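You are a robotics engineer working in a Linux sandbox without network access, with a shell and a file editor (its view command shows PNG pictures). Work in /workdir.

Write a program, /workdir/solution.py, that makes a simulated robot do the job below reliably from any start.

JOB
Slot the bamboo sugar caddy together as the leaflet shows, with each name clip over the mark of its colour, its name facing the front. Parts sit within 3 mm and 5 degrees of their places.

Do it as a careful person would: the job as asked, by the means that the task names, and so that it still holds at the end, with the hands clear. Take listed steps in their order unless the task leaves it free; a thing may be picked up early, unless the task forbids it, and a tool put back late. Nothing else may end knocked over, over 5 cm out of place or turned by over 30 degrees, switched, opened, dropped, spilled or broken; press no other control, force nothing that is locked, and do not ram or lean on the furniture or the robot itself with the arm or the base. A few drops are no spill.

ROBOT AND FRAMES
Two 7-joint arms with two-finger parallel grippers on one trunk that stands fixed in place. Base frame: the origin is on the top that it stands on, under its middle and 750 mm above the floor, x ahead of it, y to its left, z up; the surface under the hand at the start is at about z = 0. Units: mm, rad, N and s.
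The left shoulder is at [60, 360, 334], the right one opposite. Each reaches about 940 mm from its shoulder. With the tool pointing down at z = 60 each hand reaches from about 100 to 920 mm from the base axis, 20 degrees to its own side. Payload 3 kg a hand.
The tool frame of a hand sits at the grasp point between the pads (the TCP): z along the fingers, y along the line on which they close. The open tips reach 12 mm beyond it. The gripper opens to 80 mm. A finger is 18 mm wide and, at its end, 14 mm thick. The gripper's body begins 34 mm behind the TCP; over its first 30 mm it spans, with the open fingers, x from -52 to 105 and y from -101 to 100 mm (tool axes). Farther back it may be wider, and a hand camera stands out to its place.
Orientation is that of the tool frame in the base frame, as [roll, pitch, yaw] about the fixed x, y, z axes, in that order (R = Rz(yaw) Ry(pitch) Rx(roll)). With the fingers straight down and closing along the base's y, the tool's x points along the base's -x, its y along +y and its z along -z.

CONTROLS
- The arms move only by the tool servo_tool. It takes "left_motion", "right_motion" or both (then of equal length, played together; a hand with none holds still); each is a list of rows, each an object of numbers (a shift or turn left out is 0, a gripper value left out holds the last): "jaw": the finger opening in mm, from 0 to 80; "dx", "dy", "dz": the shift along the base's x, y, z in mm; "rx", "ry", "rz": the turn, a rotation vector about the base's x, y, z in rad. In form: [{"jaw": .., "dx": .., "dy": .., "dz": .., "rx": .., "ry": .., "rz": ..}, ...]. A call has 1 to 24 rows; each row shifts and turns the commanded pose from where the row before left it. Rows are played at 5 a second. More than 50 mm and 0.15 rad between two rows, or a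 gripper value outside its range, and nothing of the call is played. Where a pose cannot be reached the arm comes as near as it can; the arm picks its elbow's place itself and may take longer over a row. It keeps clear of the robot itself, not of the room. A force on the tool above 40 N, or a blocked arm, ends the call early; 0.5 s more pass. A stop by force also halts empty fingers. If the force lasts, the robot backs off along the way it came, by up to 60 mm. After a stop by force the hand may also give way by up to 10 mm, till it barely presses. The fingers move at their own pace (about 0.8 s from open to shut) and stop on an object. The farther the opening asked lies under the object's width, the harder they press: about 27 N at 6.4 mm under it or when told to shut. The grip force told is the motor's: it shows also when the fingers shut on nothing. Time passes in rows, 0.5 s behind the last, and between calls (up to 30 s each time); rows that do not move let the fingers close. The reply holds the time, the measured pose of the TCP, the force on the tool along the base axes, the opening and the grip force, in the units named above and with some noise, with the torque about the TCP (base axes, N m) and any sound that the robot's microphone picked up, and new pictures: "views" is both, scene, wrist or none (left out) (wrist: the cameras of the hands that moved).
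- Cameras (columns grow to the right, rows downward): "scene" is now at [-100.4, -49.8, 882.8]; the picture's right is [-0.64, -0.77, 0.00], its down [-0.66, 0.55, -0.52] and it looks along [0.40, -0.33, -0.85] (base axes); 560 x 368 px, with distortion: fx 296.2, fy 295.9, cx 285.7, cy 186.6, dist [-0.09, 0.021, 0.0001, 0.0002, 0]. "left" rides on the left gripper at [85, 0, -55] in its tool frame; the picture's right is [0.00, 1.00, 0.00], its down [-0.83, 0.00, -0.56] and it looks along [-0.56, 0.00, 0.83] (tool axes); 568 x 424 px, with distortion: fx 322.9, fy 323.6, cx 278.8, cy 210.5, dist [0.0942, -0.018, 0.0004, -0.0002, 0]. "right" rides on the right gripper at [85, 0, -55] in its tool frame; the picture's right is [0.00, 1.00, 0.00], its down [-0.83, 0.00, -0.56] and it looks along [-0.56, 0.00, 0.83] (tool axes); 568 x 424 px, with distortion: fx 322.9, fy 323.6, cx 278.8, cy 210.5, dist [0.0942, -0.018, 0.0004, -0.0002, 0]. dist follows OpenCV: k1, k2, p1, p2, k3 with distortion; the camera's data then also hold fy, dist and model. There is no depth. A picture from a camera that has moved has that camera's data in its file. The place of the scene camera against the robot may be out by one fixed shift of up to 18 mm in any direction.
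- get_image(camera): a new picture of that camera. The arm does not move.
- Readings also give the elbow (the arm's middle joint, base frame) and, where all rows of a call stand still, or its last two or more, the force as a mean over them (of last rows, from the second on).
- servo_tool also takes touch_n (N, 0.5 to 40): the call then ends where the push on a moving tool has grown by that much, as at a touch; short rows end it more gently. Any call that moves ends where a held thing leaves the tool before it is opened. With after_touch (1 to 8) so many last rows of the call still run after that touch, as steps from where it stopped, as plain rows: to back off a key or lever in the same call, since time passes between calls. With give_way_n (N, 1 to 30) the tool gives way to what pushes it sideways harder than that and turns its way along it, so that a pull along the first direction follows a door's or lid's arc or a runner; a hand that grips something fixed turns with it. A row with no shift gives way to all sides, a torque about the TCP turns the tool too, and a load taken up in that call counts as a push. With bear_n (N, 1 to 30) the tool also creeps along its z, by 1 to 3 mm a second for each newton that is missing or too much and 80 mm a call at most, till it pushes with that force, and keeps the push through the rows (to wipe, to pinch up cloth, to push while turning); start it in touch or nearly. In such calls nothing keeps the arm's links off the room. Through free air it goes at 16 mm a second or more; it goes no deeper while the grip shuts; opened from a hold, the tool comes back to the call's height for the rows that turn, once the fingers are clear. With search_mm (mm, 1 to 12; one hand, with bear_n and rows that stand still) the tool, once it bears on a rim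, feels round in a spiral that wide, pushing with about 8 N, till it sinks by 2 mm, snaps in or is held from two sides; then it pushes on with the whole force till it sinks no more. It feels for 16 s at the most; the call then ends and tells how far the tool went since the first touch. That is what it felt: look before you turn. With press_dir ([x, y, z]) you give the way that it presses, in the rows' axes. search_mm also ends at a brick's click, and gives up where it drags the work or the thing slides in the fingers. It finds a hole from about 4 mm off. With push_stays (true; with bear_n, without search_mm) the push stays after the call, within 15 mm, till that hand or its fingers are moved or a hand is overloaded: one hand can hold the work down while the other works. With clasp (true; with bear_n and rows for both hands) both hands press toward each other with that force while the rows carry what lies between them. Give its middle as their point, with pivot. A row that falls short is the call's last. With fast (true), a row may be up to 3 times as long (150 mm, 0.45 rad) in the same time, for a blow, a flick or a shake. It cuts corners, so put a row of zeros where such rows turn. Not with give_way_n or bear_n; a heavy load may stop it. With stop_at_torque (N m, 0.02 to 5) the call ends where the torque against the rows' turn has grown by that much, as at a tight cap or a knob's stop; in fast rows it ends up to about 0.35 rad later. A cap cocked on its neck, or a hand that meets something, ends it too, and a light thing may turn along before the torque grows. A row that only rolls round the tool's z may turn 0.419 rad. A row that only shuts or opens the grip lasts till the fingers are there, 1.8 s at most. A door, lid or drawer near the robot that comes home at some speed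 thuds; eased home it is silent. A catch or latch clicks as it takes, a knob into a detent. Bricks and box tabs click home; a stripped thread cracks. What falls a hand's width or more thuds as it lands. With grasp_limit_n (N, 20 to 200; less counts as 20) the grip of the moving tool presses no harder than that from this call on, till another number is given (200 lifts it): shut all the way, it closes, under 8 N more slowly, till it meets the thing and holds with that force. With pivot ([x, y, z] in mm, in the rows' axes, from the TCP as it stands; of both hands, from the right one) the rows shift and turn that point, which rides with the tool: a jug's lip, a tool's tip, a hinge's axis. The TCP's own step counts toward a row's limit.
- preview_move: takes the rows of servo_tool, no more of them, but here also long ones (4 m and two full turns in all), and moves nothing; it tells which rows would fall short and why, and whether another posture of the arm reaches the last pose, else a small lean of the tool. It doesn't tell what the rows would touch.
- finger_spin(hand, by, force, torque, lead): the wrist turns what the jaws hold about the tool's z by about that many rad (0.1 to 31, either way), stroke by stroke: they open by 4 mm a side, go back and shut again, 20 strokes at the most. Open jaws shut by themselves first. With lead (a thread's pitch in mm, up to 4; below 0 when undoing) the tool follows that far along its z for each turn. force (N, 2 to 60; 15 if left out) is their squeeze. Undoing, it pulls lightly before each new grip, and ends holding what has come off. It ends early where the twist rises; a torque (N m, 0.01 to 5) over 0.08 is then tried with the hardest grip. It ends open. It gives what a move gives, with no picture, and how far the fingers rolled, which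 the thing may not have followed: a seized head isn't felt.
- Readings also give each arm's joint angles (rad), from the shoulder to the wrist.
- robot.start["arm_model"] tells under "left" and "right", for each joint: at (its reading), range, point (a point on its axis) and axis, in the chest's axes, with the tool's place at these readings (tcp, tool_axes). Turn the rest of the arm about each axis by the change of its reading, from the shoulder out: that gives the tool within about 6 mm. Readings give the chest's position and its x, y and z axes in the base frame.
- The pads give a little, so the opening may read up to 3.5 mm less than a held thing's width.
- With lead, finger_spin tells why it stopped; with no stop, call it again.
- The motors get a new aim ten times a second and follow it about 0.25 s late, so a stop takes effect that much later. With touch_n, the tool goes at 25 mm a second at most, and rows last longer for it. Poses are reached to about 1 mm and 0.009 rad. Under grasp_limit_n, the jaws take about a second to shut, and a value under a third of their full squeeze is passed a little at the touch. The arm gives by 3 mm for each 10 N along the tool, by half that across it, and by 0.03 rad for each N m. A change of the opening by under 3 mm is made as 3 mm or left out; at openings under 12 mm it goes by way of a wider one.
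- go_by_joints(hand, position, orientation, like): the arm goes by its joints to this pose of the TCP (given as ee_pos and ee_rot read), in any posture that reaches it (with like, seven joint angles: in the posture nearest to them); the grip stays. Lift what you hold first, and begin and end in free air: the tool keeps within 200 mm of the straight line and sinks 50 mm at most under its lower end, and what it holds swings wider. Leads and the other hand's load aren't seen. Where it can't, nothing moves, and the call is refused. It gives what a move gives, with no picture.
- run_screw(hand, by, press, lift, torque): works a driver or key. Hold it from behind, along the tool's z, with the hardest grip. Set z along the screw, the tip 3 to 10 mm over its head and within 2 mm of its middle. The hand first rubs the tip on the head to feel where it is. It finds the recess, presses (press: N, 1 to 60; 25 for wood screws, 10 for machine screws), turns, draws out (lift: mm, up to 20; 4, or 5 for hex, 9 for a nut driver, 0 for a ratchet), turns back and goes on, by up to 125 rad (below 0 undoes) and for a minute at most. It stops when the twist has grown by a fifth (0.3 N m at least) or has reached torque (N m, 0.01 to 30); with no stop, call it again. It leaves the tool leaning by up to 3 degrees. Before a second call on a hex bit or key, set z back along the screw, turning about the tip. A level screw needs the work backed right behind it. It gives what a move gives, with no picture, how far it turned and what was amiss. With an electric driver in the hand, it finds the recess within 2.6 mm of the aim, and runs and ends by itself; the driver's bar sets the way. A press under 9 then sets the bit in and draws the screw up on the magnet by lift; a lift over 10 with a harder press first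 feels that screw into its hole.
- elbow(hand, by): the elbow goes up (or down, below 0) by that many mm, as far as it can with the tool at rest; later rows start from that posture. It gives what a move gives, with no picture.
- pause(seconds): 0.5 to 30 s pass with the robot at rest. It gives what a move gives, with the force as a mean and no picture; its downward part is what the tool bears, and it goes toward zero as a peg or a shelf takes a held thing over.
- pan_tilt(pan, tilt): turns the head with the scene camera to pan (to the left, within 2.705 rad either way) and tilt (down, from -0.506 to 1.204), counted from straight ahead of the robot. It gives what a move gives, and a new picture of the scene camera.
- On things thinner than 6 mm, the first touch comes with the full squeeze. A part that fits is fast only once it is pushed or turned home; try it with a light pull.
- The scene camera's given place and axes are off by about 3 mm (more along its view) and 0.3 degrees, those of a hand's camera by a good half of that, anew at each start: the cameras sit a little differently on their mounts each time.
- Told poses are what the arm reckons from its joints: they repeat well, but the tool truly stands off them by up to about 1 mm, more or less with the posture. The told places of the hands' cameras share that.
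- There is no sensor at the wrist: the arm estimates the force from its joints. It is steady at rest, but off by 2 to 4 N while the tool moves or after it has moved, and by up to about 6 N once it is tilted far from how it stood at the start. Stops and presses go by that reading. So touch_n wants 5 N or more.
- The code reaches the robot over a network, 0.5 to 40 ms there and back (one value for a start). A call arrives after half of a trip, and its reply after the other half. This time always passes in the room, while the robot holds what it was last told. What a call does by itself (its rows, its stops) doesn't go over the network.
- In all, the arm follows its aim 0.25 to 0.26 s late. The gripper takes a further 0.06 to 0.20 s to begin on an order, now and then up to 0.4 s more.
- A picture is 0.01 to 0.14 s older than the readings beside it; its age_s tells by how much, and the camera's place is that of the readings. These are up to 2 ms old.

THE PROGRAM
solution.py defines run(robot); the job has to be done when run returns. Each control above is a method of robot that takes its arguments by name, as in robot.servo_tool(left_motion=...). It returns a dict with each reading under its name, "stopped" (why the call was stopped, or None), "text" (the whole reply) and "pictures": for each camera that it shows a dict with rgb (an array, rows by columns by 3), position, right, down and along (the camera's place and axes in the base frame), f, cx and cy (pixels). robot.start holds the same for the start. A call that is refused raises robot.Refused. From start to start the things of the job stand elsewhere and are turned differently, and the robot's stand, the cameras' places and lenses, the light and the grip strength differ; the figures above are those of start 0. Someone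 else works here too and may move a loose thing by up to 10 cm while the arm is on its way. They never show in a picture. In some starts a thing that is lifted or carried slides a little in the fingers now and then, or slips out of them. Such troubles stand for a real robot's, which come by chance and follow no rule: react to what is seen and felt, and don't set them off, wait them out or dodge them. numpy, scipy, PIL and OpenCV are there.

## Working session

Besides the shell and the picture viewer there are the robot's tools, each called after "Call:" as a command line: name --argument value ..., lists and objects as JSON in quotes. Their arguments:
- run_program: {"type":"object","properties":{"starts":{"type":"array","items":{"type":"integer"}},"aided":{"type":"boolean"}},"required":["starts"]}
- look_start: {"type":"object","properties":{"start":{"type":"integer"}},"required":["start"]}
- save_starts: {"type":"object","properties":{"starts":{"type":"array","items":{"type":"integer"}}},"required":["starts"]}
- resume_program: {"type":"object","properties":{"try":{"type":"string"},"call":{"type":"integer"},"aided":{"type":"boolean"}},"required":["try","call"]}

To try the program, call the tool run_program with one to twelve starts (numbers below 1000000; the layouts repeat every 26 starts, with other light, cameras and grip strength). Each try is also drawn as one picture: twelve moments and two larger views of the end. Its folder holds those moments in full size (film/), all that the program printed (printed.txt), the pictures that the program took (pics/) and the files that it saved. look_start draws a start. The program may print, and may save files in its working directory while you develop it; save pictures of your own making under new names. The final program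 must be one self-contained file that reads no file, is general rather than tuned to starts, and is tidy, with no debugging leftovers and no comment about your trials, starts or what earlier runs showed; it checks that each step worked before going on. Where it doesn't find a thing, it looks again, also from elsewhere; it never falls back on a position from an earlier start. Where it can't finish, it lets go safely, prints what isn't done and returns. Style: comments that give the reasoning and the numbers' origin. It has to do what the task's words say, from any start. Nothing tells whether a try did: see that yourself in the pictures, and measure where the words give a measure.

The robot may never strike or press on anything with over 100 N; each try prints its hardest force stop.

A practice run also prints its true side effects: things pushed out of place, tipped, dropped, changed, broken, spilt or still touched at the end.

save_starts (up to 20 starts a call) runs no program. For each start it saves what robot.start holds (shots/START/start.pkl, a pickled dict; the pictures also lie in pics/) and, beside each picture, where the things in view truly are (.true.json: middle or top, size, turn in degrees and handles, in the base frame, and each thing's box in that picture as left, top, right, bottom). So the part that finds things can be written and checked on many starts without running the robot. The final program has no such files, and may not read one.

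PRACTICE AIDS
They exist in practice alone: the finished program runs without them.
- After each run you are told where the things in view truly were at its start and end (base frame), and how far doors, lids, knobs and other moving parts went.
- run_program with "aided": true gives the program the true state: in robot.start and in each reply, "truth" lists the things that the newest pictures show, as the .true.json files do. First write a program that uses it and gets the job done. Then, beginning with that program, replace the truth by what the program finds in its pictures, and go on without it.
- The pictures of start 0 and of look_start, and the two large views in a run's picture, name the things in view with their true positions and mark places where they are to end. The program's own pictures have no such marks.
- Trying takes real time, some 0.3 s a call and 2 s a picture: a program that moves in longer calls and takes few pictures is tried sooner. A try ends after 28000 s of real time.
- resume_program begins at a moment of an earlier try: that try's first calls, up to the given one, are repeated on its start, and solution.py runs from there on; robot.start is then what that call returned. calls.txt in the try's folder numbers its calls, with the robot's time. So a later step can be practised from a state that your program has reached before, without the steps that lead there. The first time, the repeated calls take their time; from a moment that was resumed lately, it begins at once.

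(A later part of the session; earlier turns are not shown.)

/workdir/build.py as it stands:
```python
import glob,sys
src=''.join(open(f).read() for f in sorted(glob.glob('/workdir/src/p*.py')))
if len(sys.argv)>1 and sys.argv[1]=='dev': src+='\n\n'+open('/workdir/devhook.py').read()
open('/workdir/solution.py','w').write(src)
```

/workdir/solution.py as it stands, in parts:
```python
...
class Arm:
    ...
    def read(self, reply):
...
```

```bash
cd /workdir; sed -n 1,340p src/p8*.py
```

```text
# ---------------------------------------------------------------- the job

Grip = collections.namedtuple("Grip", "fuss at width")   # `at`: the TCP in the part's frame
Plan = collections.namedtuple("Plan", "cost grip seat short pick place")

EYE = np.array([85.0, 0, -55])    # the hand camera in the tool's axes
EYE_DIP = 55.7                    # with the fingers down it looks down by this many degrees
SPREAD = 10                       # the jaws open this much wider than a part

TOLERANCE = 3.0                   # the job allows a part to sit this many mm off its place
SEEN = 0.45                       # of the edge points of a thing that is there, more than this lie on edges

IN_SLOT = (2, 0.7, 1, 0.01, 0.005, 0.005)      # the play of a part in its holder or seat
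IN_JAWS = (0.01, 1.5, 0.01, 1e-4, 1e-4, 0.015)  # how the shutting jaws shift and turn it
IN_HAND = (1.5, 1, 2, 0.003, 0.03, 0.01)        # how it may have slid between the pads


def tint(rgb):
    """A colour's direction away from grey: the same in light and in shade."""
    c = np.log(rgb) - np.log(rgb).mean()
    return c / (norm(c) + 0.1)


def grid(T, xs, ys, zs):
    """A grid of points on a body at T."""
    return apply(T, np.array(list(itertools.product(xs, ys, zs)), float))


def tool_pose(x, z, turn, lean):
    return flat(x, 0, z, turn) @ pose(R=rot(1, math.radians(lean)) @ DOWN)


def camera_pose(target, distance, bearing, dip, roll=0, up=0):
    """The tool's pose that has the target `up` degrees above the middle of its camera's picture."""
    sight = rot(2, math.radians(bearing)) @ rot(1, math.radians(dip))
    R = sight @ rot(0, math.radians(roll)) @ rot(1, math.radians(up - EYE_DIP)) @ DOWN
    return pose(target - distance * sight[:, 0] - R @ EYE, R)


def face_grips(top, xs, depths, width=PLATE):
    """Grips by the two faces, at xs along the part and with the TCP at the depths under its top.

    Off the middle the part's own weight may turn it between the pads, and a shallow grip forgives
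    less sliding, so both count as fuss. A lean about the closing line helps the arm's reach.
    """
    return [Grip((x / 20) ** 2 + 0.5 * (depths[0] - deep) + (lean / 20) ** 2, tool_pose(side * x, top - deep, turn, lean), width)
            for lean in (0, 8, -8, 16, -16, 24, -24, 32, 40) for x in xs for side in ((1, -1) if x else (1,))
            for deep in depths for turn in (0, 180)]


def end_grips(clear):
    """Grips of a clip by its ends, the tips `clear` mm above the rail; a clip stands only 5 mm above it."""
    return [Grip(15 + (lean / 20) ** 2, tool_pose(0, clear + 2.5 * math.tan(math.radians(abs(lean))), turn, lean)
                 @ flat(0, 0, -TIP), 40.0) for lean in (0, 10, -10, 18, -18, 25, -25) for turn in (90, -90)]


class Part(Thing):
    """A part of the kit. It first meets the caddy `entry` above its seat; from `drop` above
    the seat down it is guided so well that it may be let go and slides home by its weight."""

    def __init__(self, name, shape, holder, home, grips, entry, drop, seats=()):
        super().__init__(name, shape, holder, home)
        self.holder, self.home = holder, home
        self.grips, self.entry, self.drop, self.seats = grips, entry, drop, seats
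        self.bounds = np.array([shape.points.min(0), shape.points.max(0)])
        self.sure = True   # False while its place is assumed rather than seen


class Moved(Trouble):
    """The base, a holder or the rail is not where it was."""

    def __init__(self, stand):
        super().__init__(f"the {stand.name} is not where it was")
        self.stand = stand


class Lost(Exception):
    """A step cannot be done, and trying again would not help."""


class Job:
    def __init__(self, robot):
        self.robot, self.scene = robot, Scene()
        self.arm, self.lookout = Arm(robot, "right"), Arm(robot, "left")
        self.base = Thing("caddy base", base_shape())
        self.fin_holder = Thing("fin holder", Shape(block(150, 190, 18)))
        self.wall_holder = Thing("wall holder", Shape(block(270, 274, 18)))
        self.rail = Thing("clip rail", Shape(block(270, 40, 7), Slab(box(-135, 135, 7, 40), PLATE)))
        self.fins = [Part(f"fin {i + 1}", fin_shape(), self.fin_holder, flat(0, y, 18),
                          face_grips(75, [0], [8]), 11, 4, [flat(0, place, FLOOR)])
                     for i, (y, place) in enumerate(zip((65, 0, -65), (58, 0, -58)))]
        self.walls = [Part(f"{name} cross wall", wall_shape(height), self.wall_holder, flat(x, 0, 5, 90),
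                           face_grips(height, [0, 29, 43, 72, 87], [8, 3]), entry, drop,
                           [flat(place, 0, FLOOR, deg) for deg in (90, -90)])
                      for name, height, entry, drop, x, place in (("high", 100, 135, 40, -115, -82),
                                                                  ("middle", 75, 78, 32, -35, 0),
                                                                  ("low", 50, 50, 28, 115, 82))]
        self.sign = Part("header sign", sign_shape(), self.wall_holder, flat(45, 0, 5, 90),
                         face_grips(54, [0, 30, 60, 85], [10, 3]), 34, 8, [flat(-82, 0, 117, deg) for deg in (90, -90)])
        self.clips = [Part("name clip", clip_shape(), self.rail, flat(x, 0, 40),
                           face_grips(5, [0], [8, 4, 0], 11.5) + end_grips(0.7), 24, 10)
                      for x in (-105, -35, 35, 105)]
        self.parts = [*self.fins, *self.walls, self.sign, *self.clips]
        self.vouched = []     # stands that were thought to have moved in this step, but had not
        self.posted = False   # whether the left camera stands over the work
        self.rear = -140.0   # the elbow keeps ahead of this x: behind the robot are a wall and a window

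    # ------------------------------------------------------------ getting about

    def obstacles(self, but=None):
        """Points on all that stands on the board: the upper edges, and a curtain down from them."""
        tops = [apply(t.T, t.shape.points[t.shape.edges[:, 2:, 2].max(1) > 0.3])
                for t in self.scene.things if t is not but and t.on is not self.arm.hand]
        if not tops:
            return np.array([[0.0, 0, 0]])
        points = np.concatenate([np.concatenate(tops) - (0, 0, down) for down in range(0, 180, 8)])
        return points[points[:, 2] > 0]

    def load(self):
        return next((p for p in self.parts if p.on is self.arm.hand), None)

    def bulk(self):
        """Boxes round the right hand and what it holds."""
        boxes = [HOUSING, finger_boxes(self.arm.width)]
        if self.load():
            held = apply(self.load().at, corners([self.load().bounds]))
            boxes.append([(held.min(0), held.max(0))])
        return np.concatenate(boxes)

    def rise(self):
        """Lifts the right hand till it and its load are 25 mm above the highest thing on the board."""
        lack = self.obstacles()[:, 2].max() + 25 - apply(self.arm.aim, corners(self.bulk()))[:, 2].min()
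        if lack > 3 and not self.arm.move(raised(self.arm.aim, lack), step=30):
            raise Trouble("the hand was stopped on its way up")

    def make_way(self):
        """Moves the left hand up and over to its own side, out of the right arm's way."""
        T, self.posted = self.lookout.aim, False
        if T[1, 3] < 250:
            up = pose((*T[:2, 3], max(T[2, 3], 370)), T[:3, :3])
            self.lookout.move(up, pose((540, 260, 370), T[:3, :3]))
        if self.lookout.hand.T[1, 3] < 150:
            raise Trouble("the left hand cannot make way")

    def travel(self, q):
        self.make_way()
        for stop in route(self.arm.q, q, self.bulk(), self.obstacles()[::3], self.rear):
            self.arm.swing(stop)
        self.arm.rest()

    def look(self, target, distance, dips, bearings, sights=None):
        """A picture of the target from the easiest of the given directions (degrees), earlier ones preferred.

        Above all, nothing should hide the points `sights`.
        """
        points, options = self.obstacles()[::3], []
        for (i, dip), (j, bearing), back in itertools.product(enumerate(dips), enumerate(bearings), (0, 100)):
            T = camera_pose(target, distance + back, bearing, dip)
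            Q = postures(T)
            if len(Q) and gap(T, self.bulk(), points) > 35:
                cost = strain(Q, self.rear) + 0.2 * norm(Q - self.arm.q, axis=1)
                hidden = 0 if sights is None else self.scene.hidden(apply(T, EYE), sights)
                options.append((cost.min() + i + 0.3 * j + back / 12 + 100 * hidden, Q[cost.argmin()]))
        if not options:
            raise Trouble("there is no place to look from")
        self.travel(min(options, key=lambda o: o[0])[1])
        return self.arm.view()

    def look_down(self, x, y):
        return self.look((x, y, 0), 430, (88, 78, 68), (0, 90, -90, 45, -45, 135, -135))

    def look_at_front(self, sights=None):
        bearings = heading(self.base.T) + 180 + np.array([0, 15, -15, 30, -30, 50, -50])
        return self.look(apply(self.base.T, np.array([FRONT, 0, 30])), 275, (54, 61, 68, 75), bearings, sights)

    def post_lookout(self, T):
        """Brings the left camera to where it sees the caddy and the face of a part at T.

        The hand that holds a plate sees it edge on, and so cannot tell how it has slid between the pads.
        """
        target, busy, options = self.base.T[:3, 3] + (0, 0, 130), skeleton(self.arm.q), []
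        for bearing, distance, roll in itertools.product(range(205, 270, 15), (470, 550), (0, 30, 60, 90)):
            Q = postures(MIRROR @ camera_pose(target, distance, bearing, 29, roll, 8) @ MIRROR)
            if len(Q):
                cost = strain(Q, self.rear) + 0.2 * norm(Q - self.lookout.q, axis=1)
                q = Q[cost.argmin()]
                room = norm(skeleton(q)[:, None] * (1, -1, 1) - busy, axis=2).min() - 140
                askew = math.cos(math.radians(bearing - heading(T)))
                if room > 40:
                    options.append((cost.min() + 10 * askew ** 2 + distance / 50 + (max(90 - room, 0) / 15) ** 2, q))
        if options:
            self.lookout.swing(min(options, key=lambda o: o[0])[1])
            self.lookout.rest()
            self.posted = True

    # ------------------------------------------------------------ finding

    def survey(self):
        """Finds base, holders and rail in the right arm's work area, and trues the camera on them."""
        # Three pictures cover the area. A fourth, from farther out, shows what stands close behind the caddy.
        views = [self.look_down(x, y) for x, y in ((360, -190), (360, -460), (360, -730), (520, -460))]
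        stands = (self.base, self.wall_holder, self.fin_holder, self.rail)
        self.scene.things, self.arm.camera.at = [], np.eye(4)
        for stand in stands:
            self.scene.things += [stand] + [p for p in self.parts if p.on is stand]
            self.scene.search(views, stand, (380, -460), (250, 500))
        # The walls and the sign share one holder; their heights and lengths tell which stands in which slot.
        plates = [*self.walls, self.sign]
        self.scene.choose(views, plates, itertools.permutations(plate.home for plate in plates))
        for plate in plates:
            plate.home = plate.at
        # The holders stand on a board at the counter's front edge, 580 mm from its back.
        self.rear = (self.fin_holder.T[0, 3] + self.wall_holder.T[0, 3]) / 2 - 555
        # The close looks come from the other side, so the camera's error shifts things the other way in them.
        first = [stand.at for stand in stands]
        names, front = self.read_names(), self.look_at_front()
        self.follow(self.base, front, trued=False)
        for stand, at in zip(stands, first):
            halfway = at @ nudge(apart(at, stand.at) / 2)
            stand.at = raised(halfway, BOARD - halfway[2, 3])
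        free = {**{stand: ON_BOARD for stand in stands}, self.arm.camera: MOUNT}
        self.scene.fit([*views, names, front], free, (8, 6, 4, 3, 2, 2))
        for seen, stand in [([names], self.rail), ([front], self.base), *[(views, stand) for stand in stands]]:
            if self.scene.share(seen, stand) < SEEN:
                raise Trouble(f"the pictures disagree about the {stand.name}")

    def patch(self, view, points):
        """The colours of the points."""
        if view.open_to(points, self.scene.bodies()).mean() < 0.9:
            raise Trouble("a clip or a mark is out of sight")
        return view.sample(view.rgb, view.project(points)[None])[0] + 1

    def read_names(self):
        """Reads each clip's colour, and turns its frame so that the lettered face is at -y."""
        side = -1 if apply(inv(self.rail.T), self.base.T[:3, 3])[1] > 0 else 1
        bearing = heading(self.rail.T) - 90 * side
        view = self.look(apply(self.rail.T, np.array([0, 0, 35])), 270, (50, 58), bearing + np.array([0, 20, -20]))
        self.follow(self.rail, view, trued=False)
        for clip in self.clips:
            x = clip.at[0, 3]
            face = self.patch(view, grid(self.rail.T @ flat(x, 0, 40), range(-16, 17), [6 * side], range(-13, 1)))
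            clip.colour = np.median(self.patch(view, grid(clip.T, range(-14, 15, 2), (-2, 0, 2), [5.2])), 0)
            # White letters make a part of the face much paler than the rest of it.
            pale = face.min(1) / face.max(1)
            lettered = np.percentile(pale, 92) - np.percentile(pale, 25) > 0.1
            clip.at = clip.home = flat(x, 0, 40, 0 if lettered == (side < 0) else 180)
        return view

    def read_marks(self):
        """Gives each clip its seat: over the mark whose colour is most like its own."""
        def spots():
            return [grid(self.base.T, [FRONT + 0.5], range(y - 9, y + 10, 2), (6.5, 8, 9.5)) for y in BAYS]

        view = self.look_at_front(np.concatenate(spots()))
        self.follow(self.base, view)
        marks = [np.median(self.patch(view, points), 0) for points in spots()]
        unlike = np.array([[norm(tint(c.colour) - tint(m)) for m in marks] for c in self.clips])
        order = min(itertools.permutations(range(4)), key=lambda o: unlike[range(4), o].sum())
        for clip, i in zip(self.clips, order):
            clip.seats = [flat(82, BAYS[i], FLOOR + 50, 90)]

    def follow(self, stand, view, trued=True):
        """Brings the place of the base, a holder or the rail up to date; raises Moved if it has left it."""
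        if self.scene.support([view], self.scene.riders(stand))[1] < 60:
            return   # too few of its edge points are in sight to tell anything
        # Till the camera is trued, its error may show a thing some 15 mm off from one side to the other.
        before, spans, slack = (stand.at, NUDGED, 6) if trued else (stand.at, (17, 17, 7, 0, 0, 0), 22)
        self.scene.snap([view], stand, spans)
        self.scene.fit([view], {stand: NEARBY})
        if norm(apart(before, stand.at)[:2]) > slack or self.scene.agreement([view], stand) < 0.35:
            stand.at = before
            if stand not in self.vouched:
                raise Moved(stand)

    def refind(self, stand):
        """Looks for a stand within 160 mm of its last place, from above and then from either side."""
        before, views = stand.at, []
        for aside in (0, 120, -120):
            views.append(self.look_down(before[0, 3], before[1, 3] + aside))
            self.scene.search(views, stand, before[:2, 3], (160, 160))
            if norm(apart(before, stand.at) / (4, 4, 4, 1, 1, 0.03)) < 1:
                # It has not moved: the picture that said so was too dark, and will be so again on the next try.
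                return self.vouched.append(stand)
            if self.scene.share(views, stand) > SEEN:
                return
            stand.at = before
        raise Trouble(f"the {stand.name} is not to be found")

    def spot(self, part, views):
        """Measures a part that has dropped to the pose it is given, or has stuck up to 30 mm above that."""
        at = part.at
        share = self.scene.track(views, part, IN_SLOT, (0, 10, 20, 30))
        part.sure = share > SEEN
        if part not in self.clips and self.off(part) < TOLERANCE:
            part.at = at   # its slots place a plate better than the pictures do
        return share

    def seek(self, part):
        """Looks whether a part is in its seat or in its holder; if need be, once more from higher up."""
        for dips in ((55, 65, 75), (80, 88)):
            finds = []
            for stand, at in ((self.base, part.seats[0]), (part.holder, part.home)):
                part.on, part.at, part.sure = stand, at, False
                view = self.look(part.T[:3, 3], 330, dips, heading(part.T) + np.array([90, -90, 60, -60, 120, -120]))
                self.follow(stand, view)
                if stand is self.rail:   # a clip may stand anywhere on it that the others leave free
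                    ways = [way for way in np.arange(-120, 121, 2) - at[0, 3]
                            if all(abs(way - other) > 38 for other in self.neighbours(part))]
                    self.scene.choose([view], [part], [[flat(way, 0) @ at] for way in ways])
                finds.append((self.spot(part, [view]), stand, part.at))
                part.sure = False
            # An empty seat has edges much like the part's, so the better of the two matches counts.
            share, part.on, part.at = max(finds, key=lambda find: find[0])
            part.sure = share > SEEN
            if part.sure:
                return
        raise Lost(f"the {part.name} is neither in its seat nor in its holder")

    def neighbours(self, clip):
        """How far along the rail the other clips stand from this one."""
        return [c.at[0, 3] - clip.at[0, 3] for c in self.clips if c.on is self.rail and c is not clip]

    def off(self, part):
        """By how many mm the part's corners at most stand off their places in the caddy.

        Slots and sides leave a plate less play along itself than a picture can tell, so that counts for clips only.
        """
        if part.on is not self.base or not part.sure:
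            return math.inf
        rim, counts = corners([part.bounds]), (part in self.clips, 1, 1)
        return min(norm((apply(inv(seat) @ part.at, rim) - rim) * counts, axis=1).max() for seat in part.seats)

    # ------------------------------------------------------------ planning a part's way

    def landing(self, part, T, grip, points, drop=0):
        """Cost, top posture and release height for the hand that holds the part at T."""
        tool = T @ grip.at
        # The part travels 25 mm above the highest thing on the board.
```

```bash
cd /workdir; sed -n 341,700p src/p8*.py
```

```text
        cost, q = column(tool, points[:, 2].max() + 25 - T[2, 3] - part.bounds[0, 2], self.rear)
        best = (math.inf, 0)
        if cost < 40:
            near = points[(norm(points[:, :2] - tool[:2, 3], axis=1) < 200) & (points[:, 2] > tool[2, 3] - 45)]
            near = np.concatenate([near, points[:1]])
            for short in range(0, drop + 1, 2):
                body, tips = (gap(raised(tool, short), b, near) for b in (HOUSING, finger_boxes(grip.width + SPREAD)))
                if body > 2.5 and tips > 0.4:
                    best = min(best, ((max(6 - body, 0) / 2) ** 2 + max(2.5 - tips, 0) ** 2 + short / 25, short))
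                if body > 6 and tips > 2.5:
                    break
        return cost + best[0], q, best[1]

    def plan(self, part, home=None):
        """The grip and the seat with which the part is taken and put in with the least strain.

        With `home`, it goes to that pose in its holder instead. Where there is no way, the grip is None.
        """
        stand, seats, drop = (self.base, part.seats, part.drop) if home is None else (part.holder, [home], 0)
        points, held = self.obstacles(but=part), part is self.load()
        best = Plan(40, *[None] * 5)
        for grip in [Grip(0, inv(part.at), self.arm.width)] if held else sorted(part.grips, key=lambda g: g.fuss):
            if grip.fuss >= best.cost or (not held and gap(grip.at, HOUSING, part.shape.points) < 6):
                continue
            cost, pick, _ = (0, self.arm.q, 0) if held else self.landing(part, part.T, grip, points)
            for seat in seats:
                if grip.fuss + cost < best.cost:
                    more, place, short = self.landing(part, stand.T @ seat, grip, points, drop)
                    if more < math.inf:
                        total = grip.fuss + cost + more + 0.1 * norm(place - pick)
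                        best = min(best, Plan(total, grip, seat, short, pick, place), key=lambda p: p.cost)
        return best

    # ------------------------------------------------------------ handling a part

    def straddle(self, part, grip, q):
        """Brings the open fingers down on either side of a standing part, from the posture q above it."""
        arm = self.arm
        self.travel(q)
        self.follow(part.on, arm.view())
        if not arm.move(raised(part.T @ grip.at, 45), jaw=grip.width + SPREAD):
            raise Trouble("the hand was stopped above it")
        view = arm.view()
        self.follow(part.on, view)
        self.scene.fit([view], {part: IN_SLOT}, (6, 4))
        part.sure = self.scene.track([view], part, IN_SLOT, (0,)) > SEEN
        if not part.sure:
            raise Trouble("it does not stand where it did")
        arm.move(part.T @ grip.at, step=5, touch=7)
        if (arm.hand.T - part.T @ grip.at)[2, 3] > 2:
            raise Trouble("the fingers met something")

    def rearrange(self, clip):
        """Makes a clip easier to fit: pushes it to an end of the rail, turns it round on it, or both.

        With the caddy close to the rail, the hand has room across the rail only beyond the caddy's corner,
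        and only leaning away from it. That lean may be just the wrong one for the clip's seat.
        """
        here, others, about, offers = clip.at, self.neighbours(clip), flat(0, 0, 0, 180), []
        for way in (0, -115 - here[0, 3], 115 - here[0, 3]):
            if way == 0 or not any(min(way, 0) - 45 < other < max(way, 0) + 45 for other in others):
                clip.at, toll = flat(way, 0) @ here, 3 if way else 0
                offers.append((toll + self.plan(clip).cost, way, False))
                toll += 3 + self.plan(clip, clip.at @ about).cost
                clip.at = clip.at @ about
                offers.append((toll + self.plan(clip).cost, way, True))
        clip.at = here
        _, way, turn = min(offers)
        if way:
            self.shunt(clip, way)
        if turn and (plan := self.plan(clip, clip.at @ about)).grip:
            self.pick(clip, plan)
            clip.home = plan.seat
            self.put_back(clip)

    def shunt(self, clip, way):
        """Pushes a clip that many mm along the rail."""
        arm, points, pushes = self.arm, self.obstacles(but=clip), []
        for grip in end_grips(1.8):   # a tip that rubs on the rail would drag it along
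            stops = [self.landing(clip, self.rail.T @ flat(x, 0) @ clip.at, grip, points)
                     for x in np.linspace(0, way, 5)]
            pushes.append((grip.fuss + max(stop[0] for stop in stops), grip, stops[0][1]))
        cost, grip, q = min(pushes, key=lambda p: p[0])
        if cost == math.inf:
            return
        self.straddle(clip, grip, q)
        # One open finger does the pushing, once it has closed the gap of half the spread.
        along, play, begin = self.rail.T[:3, 0] * np.sign(way), SPREAD / 2, arm.hand.T[:3, 3]
        arm.move(pose(along * (abs(way) + play)) @ arm.aim, step=5, touch=7)
        gone = max((arm.hand.T[:3, 3] - begin) @ along - play, 0)
        clip.at = clip.home = flat(gone * np.sign(way), 0) @ clip.at
        arm.move(pose(-play * along) @ arm.aim)
        self.rise()

    def pick(self, part, plan):
        arm = self.arm
        self.straddle(part, plan.grip, plan.pick)
        arm.grip(0)
        stood, low, width = (part.on, part.at), arm.aim, arm.width
        if abs(width - plan.grip.width) < 2.5:
            part.hand_over(arm.hand)
            self.scene.fit([arm.view()], {part: IN_JAWS}, (14, 9, 6, 4, 3))
            gripped = part.at
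            # Pads that hold only by a corner give more, so the opening tells of a slip too.
            if arm.move(raised(low, 28), step=7) and arm.width > width - 0.65:
                self.scene.track([arm.view()], part, IN_HAND, (-10, -20))
                if apart(gripped, part.at)[2] > -7:
                    part.at = gripped
                    return self.rise()
            if arm.width > 2:
                arm.move(low, step=4, touch=6)
        arm.grip(plan.grip.width + SPREAD)
        part.on, part.at = stood
        raise Trouble("it slips from the fingers")

    def side_views(self):
        """The left camera's picture, trued on the caddy, so that what it shows is measured against that."""
        if not self.posted:
            return []
        view, caddy = self.lookout.view(self.arm), self.scene.riders(self.base)
        self.scene.snap([view], self.lookout.camera, (0, 0, 0, 0.012, 0.012, 0), caddy)
        self.scene.fit([view], {self.lookout.camera: MOUNT}, things=caddy)
        return [view]

    def feel(self, part):
        """Makes sure that the fingers still have the part between them."""
        if self.arm.width < 2:
            part.on, part.at, part.sure = part.holder, part.home, False
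            raise Trouble("it has slipped from the fingers")

    def gauge(self, part):
        """Measures how the held part hangs over the caddy."""
        self.feel(part)
        own = self.arm.view()
        self.follow(self.base, own)
        self.scene.fit([own], {part: IN_JAWS}, (9, 6, 4))
        self.scene.track([own, *self.side_views()], part, IN_HAND, (0, -10, -20))

    def sink(self, part, T, step=2.5):
        """Lowers the held part to the pose T, and returns by how much it falls short.

        A brush with a bevel ends a move too, so it goes on for as long as it gets deeper.
        """
        while True:
            before = part.T[2, 3]
            through = self.arm.move(T @ inv(part.at), step=step, touch=15)
            self.feel(part)
            height = part.T[2, 3]
            if through or height - T[2, 3] < 2.5 or before - height < 1:
                return height - T[2, 3]

    def enter(self, part, plan, aside):
        """Feeds the held part into its slots, `aside` off its middle; False if it has caught."""
        arm = self.arm

        def above(height, along=0.0, slant=0.0):
            return self.base.T @ plan.seat @ pose((along + aside, 0, height), rot(1, slant))

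        # A wall has about a millimetre of play between the sides. If an end lands on one, the wall turns
        # between the pads and wedges. So it goes in on a slant, one end 8 mm ahead of the other, each
        # kept 1.2 mm towards the middle as it passes the side's top.
        shy, slant = (1.2, 0.035) if part in self.walls else (0, 0)
        if not arm.move(above(part.entry + 10, -shy, slant) @ inv(part.at), step=25):
            return False
        self.gauge(part)
        arm.move(above(part.entry + 7, -shy, slant) @ inv(part.at), step=5)
        for height, along, tilt in ((-1, -shy, slant), (-1, shy, slant), (-6, shy, 0), (-8, 0, 0)):
            if self.sink(part, above(part.entry + height, along, tilt)) > 3:
                return False
        if part not in self.clips:
            before = part.at
            self.scene.track(self.side_views(), part, IN_HAND, (0,))
            if abs(apart(before, part.at)[4]) * part.bounds[1, 0] > 3:
                return False
            part.at = before
        # If the hand has room to go all the way, it aims 2 mm past the seat; the arm's give takes that up with 7 N.
        depth = plan.short or -2
        return depth + self.sink(part, above(depth), step=4) < part.drop + 3

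    def insert(self, part, plan):
        arm = self.arm
        self.travel(plan.place)
        self.post_lookout(self.base.T @ plan.seat)
        self.gauge(part)
        for aside in (0, 0, 1, -1):
            if self.enter(part, plan, aside):
                return self.release(part, self.base, plan.seat)
            arm.move(raised(arm.aim, (self.base.T @ plan.seat)[2, 3] + part.entry + 20 - part.T[2, 3]), step=8)
            self.gauge(part)
        raise Trouble("it does not go in")

    def release(self, part, stand, at):
        self.arm.grip(self.arm.width + SPREAD)
        part.on, part.at = stand, at
        self.arm.move(raised(self.arm.aim, 40), step=15)

    def check(self, part):
        """Looks whether a part that was let go has slid home."""
        own, part.sure = self.arm.view(), False
        self.follow(self.base, own)
        self.spot(part, [own, *self.side_views()])
        self.rise()
        if self.off(part) >= TOLERANCE:
            part.sure = False   # so it gets a second look, from elsewhere, before it is taken out again
            raise Trouble("it is not seen to slide home")

    def put_back(self, part):
        """Sets the held part into its holder."""
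        plan = self.plan(part, part.home)
        if not plan.grip:
            raise Trouble("there is no way back to its holder")
        self.travel(plan.place)
        self.follow(part.holder, self.arm.view())
        self.arm.move(raised(part.holder.T @ part.home, 45) @ inv(part.at), step=25)
        view = self.arm.view()
        self.follow(part.holder, view)
        self.scene.track([view], part, IN_HAND, (0, -10))
        if self.sink(part, part.holder.T @ part.home, step=4) > 6:
            raise Trouble("it does not go back into its holder")
        self.release(part, part.holder, part.home)
        self.rise()

    def let_go(self):
        """Frees the hand after a step has failed: its part goes back, or else is set down where it hangs."""
        part = self.load()
        if part:
            try:
                self.insist(self.put_back, part, tries=3)
            except Lost:
                self.arm.move(raised(self.arm.aim, -part.T[2, 3]), step=5, touch=7)
                self.release(part, None, part.T)

    # ------------------------------------------------------------ the whole job

    def insist(self, step, *arguments, tries=7):
        """Takes a step till it works out. Between the tries it finds again what someone has moved."""
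        trouble, self.vouched = None, []
        for _ in range(tries):
            try:
                if trouble:
                    self.rise()
                if isinstance(trouble, Moved):
                    self.refind(trouble.stand)
                return step(*arguments)
            except Trouble as new:
                trouble = new
        raise Lost(trouble)

    def fit_in(self, part, within=TOLERANCE):
        """Brings a part into its seat, from wherever it is, unless it is within so many mm of it."""
        if not part.sure:
            self.seek(part)
        if self.off(part) < within:
            return
        if part is self.load() and not self.plan(part).grip:
            self.put_back(part)
        plan = self.plan(part)
        if part.on is self.rail and plan.cost > 8:
            self.rearrange(part)
            plan = self.plan(part)
        if not plan.grip:
            raise Lost("the hand cannot reach it or its place")
        if part is not self.load():
            self.pick(part, plan)
        self.insert(part, plan)
        self.check(part)

    def inspect(self, clips):
        """Measures the clips from the front, where a shift along the wall shows best."""
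        view = self.look_at_front()
        self.follow(self.base, view)
        for clip in clips:
            clip.sure = self.scene.track([view], clip, IN_SLOT, (0,)) > SEEN

    def work(self):
        self.insist(self.survey)
        # The leaflet's order. Each plate slots over those before it, so the job ends with one that fails.
        for part in [*self.fins, *self.walls, self.sign]:
            self.insist(self.fit_in, part)
        self.insist(self.read_marks)
        # The caddy's high back is what stands in the hand's way, so the clip farthest from it goes first.
        back = apply(self.base.T, np.array([-FRONT, 0, 0]))
        clips = sorted(self.clips, key=lambda c: -norm(c.T[:3, 3] - back))
        # Nothing stops a clip along its wall, so one that is seen to be 2 mm off is set again.
        for _ in range(3):
            for clip in list(clips):
                try:
                    self.insist(self.fit_in, clip, 2)
                except Lost as reason:
                    print(f"A {clip.name} cannot be fitted: {reason}")
                    clips.remove(clip)
                    self.let_go()
                    self.rise()
            self.insist(self.inspect, clips)
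            if all(self.off(clip) < 2 for clip in clips):
                return


def run(robot):
    job = Job(robot)
    try:
        job.work()
    except (Trouble, Lost) as reason:
        print(f"The job is broken off: {reason}")
        job.let_go()
        job.arm.move(raised(job.arm.aim, 50))
    undone = [part.name for part in job.parts if job.off(part) >= TOLERANCE]
    print(f"Not in place: {', '.join(undone)}." if undone else "All parts were seen in their places.")
```

```bash
cd /workdir; cp -r src src_v4; cat /tmp/ed.py; python3 build.py; awk 'length>118{print FILENAME": "FNR": "length}' src/*.py
python3 - <<'E'
import ast,re,collections
s=open('solution.py').read(); t=ast.parse(s)
names=collections.Counter()
for n in ast.walk(t):
    if isinstance(n,ast.Name) and isinstance(n.ctx,ast.Load): names[n.id]+=1
    if isinstance(n,ast.Attribute) and isinstance(n.ctx,ast.Load): names[n.attr]+=1
for n in ast.walk(t):
    if isinstance(n,(ast.FunctionDef,ast.ClassDef)) and not names[n.name] and not n.name.startswith('__'): print('unused def',n.name)
    if isinstance(n,ast.Name) and isinstance(n.ctx,ast.Store) and not names[n.id]: print('unused name',n.id,n.lineno)
    if isinstance(n,ast.Attribute) and isinstance(n.ctx,ast.Store) and not names[n.attr]: print('unused attr',n.attr,n.lineno)
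    if isinstance(n,ast.FunctionDef):
        used={m.id for m in ast.walk(n) if isinstance(m,ast.Name) and isinstance(m.ctx,ast.Load)}
        for a in n.args.args:
            if a.arg not in used and a.arg!='self': print('unused arg',n.name,a.arg)
        for m in ast.walk(n):
            if isinstance(m,ast.Name) and isinstance(m.ctx,ast.Store) and m.id not in used and m.id!='_': print('unused local',n.name,m.id)
E
cat devhook.py; ls runs
```

```text
import re
def sub(path, old, new, n=1):
    s = open(path).read(); assert s.count(old) == n, (s.count(old), old); open(path, 'w').write(s.replace(old, new))
def between(path, a, b, new):
    s = open(path).read(); i = s.index(a); k = s.index(b, i) if b else len(s); open(path, 'w').write(s[:i] + new + s[k:])
src/p8_job.py: 48: 129
src/p8_job.py: 101: 120
unused def run
unused name _ 596
unused name _ 554
unused name _ 580
unused name _ 1320
unused name _ 1367
unused name _ 211
unused name _ 401
unused name _ 412
unused name _ 469
unused name _ 474
unused name _ 1150
unused name _ 381
unused name _ 1107
# ---- development logging
import time, pickle, functools, sys, re, traceback
np.set_printoptions(precision=1, suppress=True, linewidth=200)
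_J = [None]; _N = [0]; _LOG = open('log.txt', 'w')
def L(*a):
    print(re.sub(r'(?<=\S) +', ' ', ' '.join(map(str, a))).replace('[ ', '[').replace('-0. ', '0. '), file=_LOG); _LOG.flush()
def d6(A, B):
    v = apart(A, B); return np.r_[v[:3], np.degrees(v[3:])]
def _in(*names):
    f = sys._getframe()
    while f:
        if f.f_code.co_name in names: return True
        f = f.f_back
def _wrap(cls, name, after, before=None):
    f = getattr(cls, name)
    @functools.wraps(f)
    def g(self, *a, **k):
        t0 = time.process_time(); b = before(self, *a, **k) if before else None
        r = f(self, *a, **k); after(self, r, b, time.process_time() - t0, *a, **k); return r
    setattr(cls, name, g)
class _R:
    def __init__(s, r): s._r = r; s.n = 0; s.t = 0; s.truth = []; s.F = s.M = None
    def __getattr__(s, n):
        f = getattr(s._r, n)
        if n in ('start', 'Refused'): return f
        def g(**k):
            s.n += 1
            try: r = f(**k)
            except s._r.Refused as e:
                L('   REFUSED', n, e); raise
            s.t = r.get('t', s.t)
            if 'right_contact_force' in r: s.F = np.array(r['right_contact_force']); s.M = r['right_moment']
            if r.get('truth'): s.truth = r['truth']
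            snd = [l for l in r.get('text', '').split('\n') if 'sound' in l.lower() or 'heard' in l.lower()]
            if snd: L('   SOUND', snd, 'call', s.n)
            if r.get('stopped'): L('   STOP', 'touch' if 'as much as' in r['stopped'] else r['stopped'][:110], 'call', s.n)
            return r
        return g
def _overlay(v, name):
    sc = _J[0].scene; s = 1.5
    im = cv2.resize(np.clip(v.rgb * 220 / np.percentile(v.rgb, 98), 0, 255).astype(np.uint8), None, fx=s, fy=s, interpolation=cv2.INTER_CUBIC)
    if sc.things:
        for _, E, o in sc.sightings([v], sc.things):
            miss, w = v.misses(E, 3)
            for u, m, ww in zip(v.project(E[:, 0]), miss, w):
                cv2.circle(im, tuple(np.round(((u + .5) * s - .5) * 8).astype(int)), 6, (0, 255, 0) if ww * np.exp(-.5 * m ** 2) > .4 else (255, 0, 0), -1, cv2.LINE_AA, 3)
    cv2.imwrite(f'{name}.jpg', im[..., ::-1])
def _truth(t):
    c = apply(t.T, (t.shape.points.min(0) + t.shape.points.max(0)) / 2)
    m = [x for x in _J[0].robot.truth if x['name'].split()[-1] in t.name.split() and (t.name.split()[-1] not in ('wall', 'holder') or x['name'] == t.name)]
    if not m: return ''
    x = min(m, key=lambda x: norm(x['centre'] - c))
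    return f"T {(x['centre'] - c) @ t.T[:3, :3]} tilt {x['tilt']}/{math.degrees(math.asin(t.T[2, 0])):.1f}"
def _key(t):
    j = _J[0]; al = [j.base, j.wall_holder, j.fin_holder, j.rail, j.arm.hand] + j.parts
    return None if t is None else next(i for i, o in enumerate(al) if o is t)
def _view(self, v, b, dt, *a):
    _N[0] += 1; v.n = _N[0]; j = _J[0]
    v.state = dict(rgb=v.rgb.astype(np.uint8), told=v.told, f=v.f, centre=v.centre, dist=v.dist, side=self.side, call=j.robot.n, rear=j.rear,
                   arms=[(x.hand.T, x.width, x.camera.at, x.aim, x.q) for x in (j.arm, j.lookout)], seats=[p.seats for p in j.parts], 
                   things=[(_key(t), _key(t.on), t.at) for t in j.scene.things], truth=j.robot.truth)
    pickle.dump(v.state, open(f'v{v.n:03d}.pkl', 'wb'))
    L(f' view {v.n} {self.side} call {j.robot.n} t {j.robot.t}')
_wrap(Arm, 'view', _view)
def _move(s, r, b, dt, *Ts, **k):
    T = Ts[-1]
    if s.side == 'right': L('  move', T[:3, 3], k.get('touch', ''), 'err', s.hand.T[:3, 3] - T[:3, 3], np.degrees(apart(T, s.hand.T)[3:]), 'F', s.robot.F, s.robot.M, 'w', s.width)
_wrap(Arm, 'move', _move)
_wrap(Arm, 'swing', lambda s, r, b, dt, q, *a: L('  swing', s.side, s.hand.T[:3, 3], np.round(q, 2).tolist(), 'dq', round(np.abs(q - s.q).max(), 2), 'w', s.width))
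_wrap(Arm, 'grip', lambda s, r, b, dt, w: L('  grip', w, s.width, 'F', s.robot.F))
def _fit(s, r, b, dt, views, free, *a, things=None):
    if _in('search', 'track'): return
    for t, at in zip(free, b):
        if t.shape is None:
            h, c = s.support(views, things or s.things)
            L('   fit', t.name, apart(np.eye(4), t.at) * (1, 1, 1, 1e3, 1e3, 1e3), f'{h / max(c, 1):.2f} of {c}'); continue
        sup = ' '.join(f'{h / max(c, 1):.2f}of{c}' for h, c in (s.support([v], s.riders(t)) for v in (views if len(views) < 3 else views[:1])))
        L('   fit', t.name, d6(at, t.at), sup, *((f'agr {s.agreement(views, t):.2f}', t.T[:3, 3], round(heading(t.T), 1)) if t.on is None else ()), _truth(t))
    for v in views: _overlay(v, f'o{v.n:03d}')
_wrap(Scene, 'fit', _fit, lambda s, views, free, *a, **k: [t.at for t in free])
def _snap(s, r, b, dt, views, t, *a):
    if not _in('search', 'track') and norm(d6(b, t.at)) > 0.05: L('   snap', t.name, d6(b, t.at))
_wrap(Scene, 'snap', _snap, lambda s, views, t, *a: t.at)
_wrap(Scene, 'search', lambda s, r, b, dt, views, t, *a: L('   search', t.name, t.T[:3, 3], round(heading(t.T), 1), round(s.share(views, t), 2), f'{dt:.1f}s'))
def _track(s, r, b, dt, views, t, *a):
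    L('   track', t.name, d6(b, t.at), f'{r:.2f}', [round(float(s.share([v], t)), 2) for v in views], _truth(t), f'off {min(norm(apply(t.at, corners([t.bounds])) - apply(st, corners([t.bounds])), axis=1).max() for st in t.seats):.1f}' if t.on is _J[0].base else '')
    for v in views: _overlay(v, f'o{v.n:03d}')
_wrap(Scene, 'track', _track, lambda s, views, t, *a: t.at)
for _n in ('shunt', 'rearrange', 'let_go', 'seek', 'inspect', 'refind', 'put_back'): _wrap(Job, _n, lambda *a, **k: None, (lambda n: lambda s, *a: L('== ' + n, *[x for x in a if isinstance(x, float)]))(_n))
_wrap(Job, 'plan', lambda s, p, b, dt, part, *a: L('== plan none', part.name) if p.grip is None else L('== plan', part.name, f'cost {p.cost:.1f} fuss {p.grip.fuss:.1f} short {p.short}', p.grip.at[:3, 3], 'lean', round(math.degrees(math.asin(p.grip.at[2, 0]))), f'w {p.grip.width} {dt:.1f}s'))
_wrap(Job, 'read_marks', lambda s, r, b, dt: L('   clips', [(round(heading(c.at)), int(c.seats[0][1, 3])) for c in s.clips]))
_wrap(Job, 'patch', lambda s, r, b, dt, *a: L('   patch', np.median(r, 0), round(float(np.subtract(*np.percentile(r.min(1) / r.max(1), (92, 25)))), 2)))
_wrap(Job, 'enter', lambda s, r, b, dt, *a: L('  ENTER', r))
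_wrap(Job, '__init__', lambda s, r, b, dt, robot: _J.__setitem__(0, s))
_wrap(Trouble, '__init__', lambda s, r, b, dt, *a: L('  TROUBLE', *a))
def _restore(j, s):
    al = [j.base, j.wall_holder, j.fin_holder, j.rail, j.arm.hand] + j.parts; j.scene.things = []
    for k, on, at in s['things']:
        t = al[k]; t.on = None if on is None else al[on]; t.at = at; j.scene.things.append(t)
    for x, (T, w, cam, aim, q) in zip((j.arm, j.lookout), s['arms']): x.hand.at, x.width, x.camera.at, x.aim, x.q = T, w, cam, aim, q
    for p, seats in zip(j.parts, s['seats']): p.seats = seats
    j.rear = s['rear']
_run = run
def run(robot):
    try: _run(_R(robot))
    finally:
        j = _J[0]; print('calls', j.robot.n, 't', j.robot.t, 'cpu', round(time.process_time()))
002_start1
004_start2
005_start12
006_start12
007_start12
008_start12
009_start12
010_start0
010_start1
010_start11
010_start16
010_start19
010_start3
011_start16
012_start16
012_start3
013_start26
013_start27
013_start28
013_start30
013_start31
013_start32
013_start33
013_start34
013_start35
013_start36
013_start39
013_start41
014_start30
015_start11
016_start11
016_start19
016_start30
016_start33
016_start36
016_start37
017_start11
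017_start19
018_start29
018_start40
018_start42
018_start43
018_start44
018_start46
018_start47
018_start48
018_start49
018_start50
018_start51
018_start64
019_start11
019_start29
020_start19
020_start29
```

```bash
cd /workdir; ls start0 start0/pics; ls runs/020*; for d in runs/020*; do cat $d/printed.txt | tail -5; done
```

```text
start0:
pics

start0/pics:
000_left.json
000_left.png
000_right.json
000_right.png
000_scene.json
000_scene.png
runs/020_start19:
calls.txt
film
film.png
log.txt
o001.jpg
o002.jpg
o003.jpg
o004.jpg
o005.jpg
o006.jpg
o007.jpg
o008.jpg
o009.jpg
o010.jpg
o011.jpg
o012.jpg
o013.jpg
o014.jpg
o015.jpg
o016.jpg
o017.jpg
o018.jpg
o019.jpg
o020.jpg
o021.jpg
o022.jpg
o023.jpg
o024.jpg
o025.jpg
o026.jpg
o027.jpg
o028.jpg
o029.jpg
o030.jpg
o031.jpg
o032.jpg
o033.jpg
o034.jpg
o035.jpg
o036.jpg
o037.jpg
o038.jpg
o039.jpg
o040.jpg
o041.jpg
o042.jpg
o043.jpg
o044.jpg
o045.jpg
o046.jpg
o047.jpg
o048.jpg
o049.jpg
o050.jpg
o051.jpg
o052.jpg
o053.jpg
o055.jpg
o056.jpg
o058.jpg
o059.jpg
o060.jpg
o061.jpg
o062.jpg
o063.jpg
o064.jpg
o065.jpg
o066.jpg
o068.jpg
o069.jpg
o070.jpg
o071.jpg
o072.jpg
o073.jpg
o074.jpg
o075.jpg
o076.jpg
o077.jpg
o078.jpg
o079.jpg
o080.jpg
o081.jpg
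o082.jpg
o083.jpg
o084.jpg
o085.jpg
o086.jpg
o087.jpg
o088.jpg
o089.jpg
o090.jpg
o091.jpg
o092.jpg
o093.jpg
o094.jpg
o095.jpg
o096.jpg
o097.jpg
o098.jpg
o099.jpg
o100.jpg
o101.jpg
o102.jpg
o103.jpg
o104.jpg
o105.jpg
o106.jpg
o107.jpg
o108.jpg
o109.jpg
o110.jpg
o111.jpg
o112.jpg
o113.jpg
o114.jpg
o115.jpg
o116.jpg
o117.jpg
o118.jpg
o119.jpg
o120.jpg
o121.jpg
o122.jpg
o123.jpg
o124.jpg
o125.jpg
o126.jpg
o127.jpg
o128.jpg
o129.jpg
o130.jpg
o131.jpg
o132.jpg
o133.jpg
o134.jpg
o135.jpg
o136.jpg
o137.jpg
o138.jpg
o139.jpg
o140.jpg
o141.jpg
o142.jpg
o143.jpg
o144.jpg
o145.jpg
o146.jpg
o147.jpg
o148.jpg
o149.jpg
o150.jpg
o151.jpg
o152.jpg
o153.jpg
o154.jpg
o155.jpg
o156.jpg
o157.jpg
o158.jpg
o159.jpg
o160.jpg
o161.jpg
o162.jpg
o163.jpg
o164.jpg
o165.jpg
o166.jpg
o167.jpg
o168.jpg
o169.jpg
o170.jpg
o171.jpg
o172.jpg
o173.jpg
o174.jpg
o175.jpg
o176.jpg
o177.jpg
o178.jpg
o179.jpg
o180.jpg
o181.jpg
o182.jpg
o183.jpg
o184.jpg
o185.jpg
o186.jpg
o187.jpg
o188.jpg
o189.jpg
o190.jpg
o191.jpg
o192.jpg
o193.jpg
o194.jpg
o195.jpg
o196.jpg
o197.jpg
o198.jpg
o199.jpg
pics
printed.txt
solution.py
v001.pkl
v002.pkl
v003.pkl
v004.pkl
v005.pkl
v006.pkl
v007.pkl
v008.pkl
v009.pkl
v010.pkl
v011.pkl
v012.pkl
v013.pkl
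v014.pkl
v015.pkl
v016.pkl
v017.pkl
v018.pkl
v019.pkl
v020.pkl
v021.pkl
v022.pkl
v023.pkl
v024.pkl
v025.pkl
v026.pkl
v027.pkl
v028.pkl
v029.pkl
v030.pkl
v031.pkl
v032.pkl
v033.pkl
v034.pkl
v035.pkl
v036.pkl
v037.pkl
v038.pkl
v039.pkl
v040.pkl
v041.pkl
v042.pkl
v043.pkl
v044.pkl
v045.pkl
v046.pkl
v047.pkl
v048.pkl
v049.pkl
v050.pkl
v051.pkl
v052.pkl
v053.pkl
v054.pkl
v055.pkl
v056.pkl
v057.pkl
v058.pkl
v059.pkl
v060.pkl
v061.pkl
v062.pkl
v063.pkl
v064.pkl
v065.pkl
v066.pkl
v067.pkl
v068.pkl
v069.pkl
v070.pkl
v071.pkl
v072.pkl
v073.pkl
v074.pkl
v075.pkl
v076.pkl
v077.pkl
v078.pkl
v079.pkl
v080.pkl
v081.pkl
v082.pkl
v083.pkl
v084.pkl
v085.pkl
v086.pkl
v087.pkl
v088.pkl
v089.pkl
v090.pkl
v091.pkl
v092.pkl
v093.pkl
v094.pkl
v095.pkl
v096.pkl
v097.pkl
v098.pkl
v099.pkl
v100.pkl
v101.pkl
v102.pkl
v103.pkl
v104.pkl
v105.pkl
v106.pkl
v107.pkl
v108.pkl
v109.pkl
v110.pkl
v111.pkl
v112.pkl
v113.pkl
v114.pkl
v115.pkl
v116.pkl
v117.pkl
v118.pkl
v119.pkl
v120.pkl
v121.pkl
v122.pkl
v123.pkl
v124.pkl
v125.pkl
v126.pkl
v127.pkl
v128.pkl
v129.pkl
v130.pkl
v131.pkl
v132.pkl
v133.pkl
v134.pkl
v135.pkl
v136.pkl
v137.pkl
v138.pkl
v139.pkl
v140.pkl
v141.pkl
v142.pkl
v143.pkl
v144.pkl
v145.pkl
v146.pkl
v147.pkl
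v148.pkl
v149.pkl
v150.pkl
v151.pkl
v152.pkl
v153.pkl
v154.pkl
v155.pkl
v156.pkl
v157.pkl
v158.pkl
v159.pkl
v160.pkl
v161.pkl
v162.pkl
v163.pkl
v164.pkl
v165.pkl
v166.pkl
v167.pkl
v168.pkl
v169.pkl
v170.pkl
v171.pkl
v172.pkl
v173.pkl
v174.pkl
v175.pkl
v176.pkl
v177.pkl
v178.pkl
v179.pkl
v180.pkl
v181.pkl
v182.pkl
v183.pkl
v184.pkl
v185.pkl
v186.pkl
v187.pkl
v188.pkl
v189.pkl
v190.pkl
v191.pkl
v192.pkl
v193.pkl
v194.pkl
v195.pkl
v196.pkl
v197.pkl
v198.pkl
v199.pkl

runs/020_start29:
calls.txt
film
film.png
log.txt
o001.jpg
o002.jpg
o003.jpg
o004.jpg
o005.jpg
o006.jpg
o007.jpg
o008.jpg
o009.jpg
o010.jpg
o011.jpg
o012.jpg
o013.jpg
o014.jpg
o015.jpg
o016.jpg
o017.jpg
o018.jpg
o019.jpg
o020.jpg
o021.jpg
o022.jpg
o023.jpg
o024.jpg
o025.jpg
o026.jpg
o027.jpg
o028.jpg
o029.jpg
o030.jpg
o031.jpg
o032.jpg
o033.jpg
o034.jpg
o035.jpg
o036.jpg
o037.jpg
o038.jpg
o039.jpg
o040.jpg
o041.jpg
o042.jpg
o043.jpg
o044.jpg
o045.jpg
o046.jpg
o047.jpg
o048.jpg
o049.jpg
o050.jpg
o051.jpg
o052.jpg
o053.jpg
o055.jpg
o056.jpg
o058.jpg
o059.jpg
o060.jpg
o061.jpg
o062.jpg
o063.jpg
o064.jpg
o065.jpg
o066.jpg
o068.jpg
o069.jpg
o070.jpg
o071.jpg
o072.jpg
o073.jpg
o074.jpg
o075.jpg
o076.jpg
o077.jpg
o078.jpg
o079.jpg
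o080.jpg
o081.jpg
o082.jpg
o083.jpg
o084.jpg
o085.jpg
o086.jpg
o087.jpg
o088.jpg
o089.jpg
o090.jpg
o091.jpg
o092.jpg
o093.jpg
o094.jpg
o095.jpg
o096.jpg
o097.jpg
o098.jpg
o099.jpg
o100.jpg
o101.jpg
o102.jpg
o103.jpg
o104.jpg
o105.jpg
o106.jpg
o107.jpg
o108.jpg
o109.jpg
o110.jpg
o111.jpg
o112.jpg
o113.jpg
o114.jpg
o115.jpg
o116.jpg
o117.jpg
o118.jpg
o119.jpg
o120.jpg
o121.jpg
o122.jpg
o123.jpg
o124.jpg
o125.jpg
o126.jpg
o127.jpg
o128.jpg
o129.jpg
o130.jpg
o131.jpg
o132.jpg
o133.jpg
o134.jpg
o135.jpg
o136.jpg
o137.jpg
o138.jpg
o139.jpg
o140.jpg
o141.jpg
o142.jpg
o143.jpg
o144.jpg
o145.jpg
o146.jpg
o147.jpg
o148.jpg
o149.jpg
o150.jpg
o151.jpg
o152.jpg
o153.jpg
o154.jpg
o155.jpg
o156.jpg
o157.jpg
o158.jpg
o159.jpg
o160.jpg
o161.jpg
o162.jpg
o163.jpg
o164.jpg
o165.jpg
o166.jpg
o167.jpg
o168.jpg
o169.jpg
o170.jpg
o171.jpg
o172.jpg
o173.jpg
o174.jpg
o175.jpg
o176.jpg
o177.jpg
o178.jpg
o179.jpg
o180.jpg
o181.jpg
o182.jpg
o183.jpg
o184.jpg
o185.jpg
o186.jpg
o187.jpg
o188.jpg
o189.jpg
o190.jpg
o191.jpg
o192.jpg
o193.jpg
o194.jpg
o196.jpg
o197.jpg
o198.jpg
pics
printed.txt
solution.py
v001.pkl
v002.pkl
v003.pkl
v004.pkl
v005.pkl
v006.pkl
v007.pkl
v008.pkl
v009.pkl
v010.pkl
v011.pkl
v012.pkl
v013.pkl
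v014.pkl
v015.pkl
v016.pkl
v017.pkl
v018.pkl
v019.pkl
v020.pkl
v021.pkl
v022.pkl
v023.pkl
v024.pkl
v025.pkl
v026.pkl
v027.pkl
v028.pkl
v029.pkl
v030.pkl
v031.pkl
v032.pkl
v033.pkl
v034.pkl
v035.pkl
v036.pkl
v037.pkl
v038.pkl
v039.pkl
v040.pkl
v041.pkl
v042.pkl
v043.pkl
v044.pkl
v045.pkl
v046.pkl
v047.pkl
v048.pkl
v049.pkl
v050.pkl
v051.pkl
v052.pkl
v053.pkl
v054.pkl
v055.pkl
v056.pkl
v057.pkl
v058.pkl
v059.pkl
v060.pkl
v061.pkl
v062.pkl
v063.pkl
v064.pkl
v065.pkl
v066.pkl
v067.pkl
v068.pkl
v069.pkl
v070.pkl
v071.pkl
v072.pkl
v073.pkl
v074.pkl
v075.pkl
v076.pkl
v077.pkl
v078.pkl
v079.pkl
v080.pkl
v081.pkl
v082.pkl
v083.pkl
v084.pkl
v085.pkl
v086.pkl
v087.pkl
v088.pkl
v089.pkl
v090.pkl
v091.pkl
v092.pkl
v093.pkl
v094.pkl
v095.pkl
v096.pkl
v097.pkl
v098.pkl
v099.pkl
v100.pkl
v101.pkl
v102.pkl
v103.pkl
v104.pkl
v105.pkl
v106.pkl
v107.pkl
v108.pkl
v109.pkl
v110.pkl
v111.pkl
v112.pkl
v113.pkl
v114.pkl
v115.pkl
v116.pkl
v117.pkl
v118.pkl
v119.pkl
v120.pkl
v121.pkl
v122.pkl
v123.pkl
v124.pkl
v125.pkl
v126.pkl
v127.pkl
v128.pkl
v129.pkl
v130.pkl
v131.pkl
v132.pkl
v133.pkl
v134.pkl
v135.pkl
v136.pkl
v137.pkl
v138.pkl
v139.pkl
v140.pkl
v141.pkl
v142.pkl
v143.pkl
v144.pkl
v145.pkl
v146.pkl
v147.pkl
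v148.pkl
v149.pkl
v150.pkl
v151.pkl
v152.pkl
v153.pkl
v154.pkl
v155.pkl
v156.pkl
v157.pkl
v158.pkl
v159.pkl
v160.pkl
v161.pkl
v162.pkl
v163.pkl
v164.pkl
v165.pkl
v166.pkl
v167.pkl
v168.pkl
v169.pkl
v170.pkl
v171.pkl
v172.pkl
v173.pkl
v174.pkl
v175.pkl
v176.pkl
v177.pkl
v178.pkl
v179.pkl
v180.pkl
v181.pkl
v182.pkl
v183.pkl
v184.pkl
v185.pkl
v186.pkl
v187.pkl
v188.pkl
v189.pkl
v190.pkl
v191.pkl
v192.pkl
v193.pkl
v194.pkl
v195.pkl
v196.pkl
v197.pkl
v198.pkl
All parts were seen in their places.
calls 636 t 1041.2 cpu 178
All parts were seen in their places.
calls 635 t 1051.1 cpu 201
```

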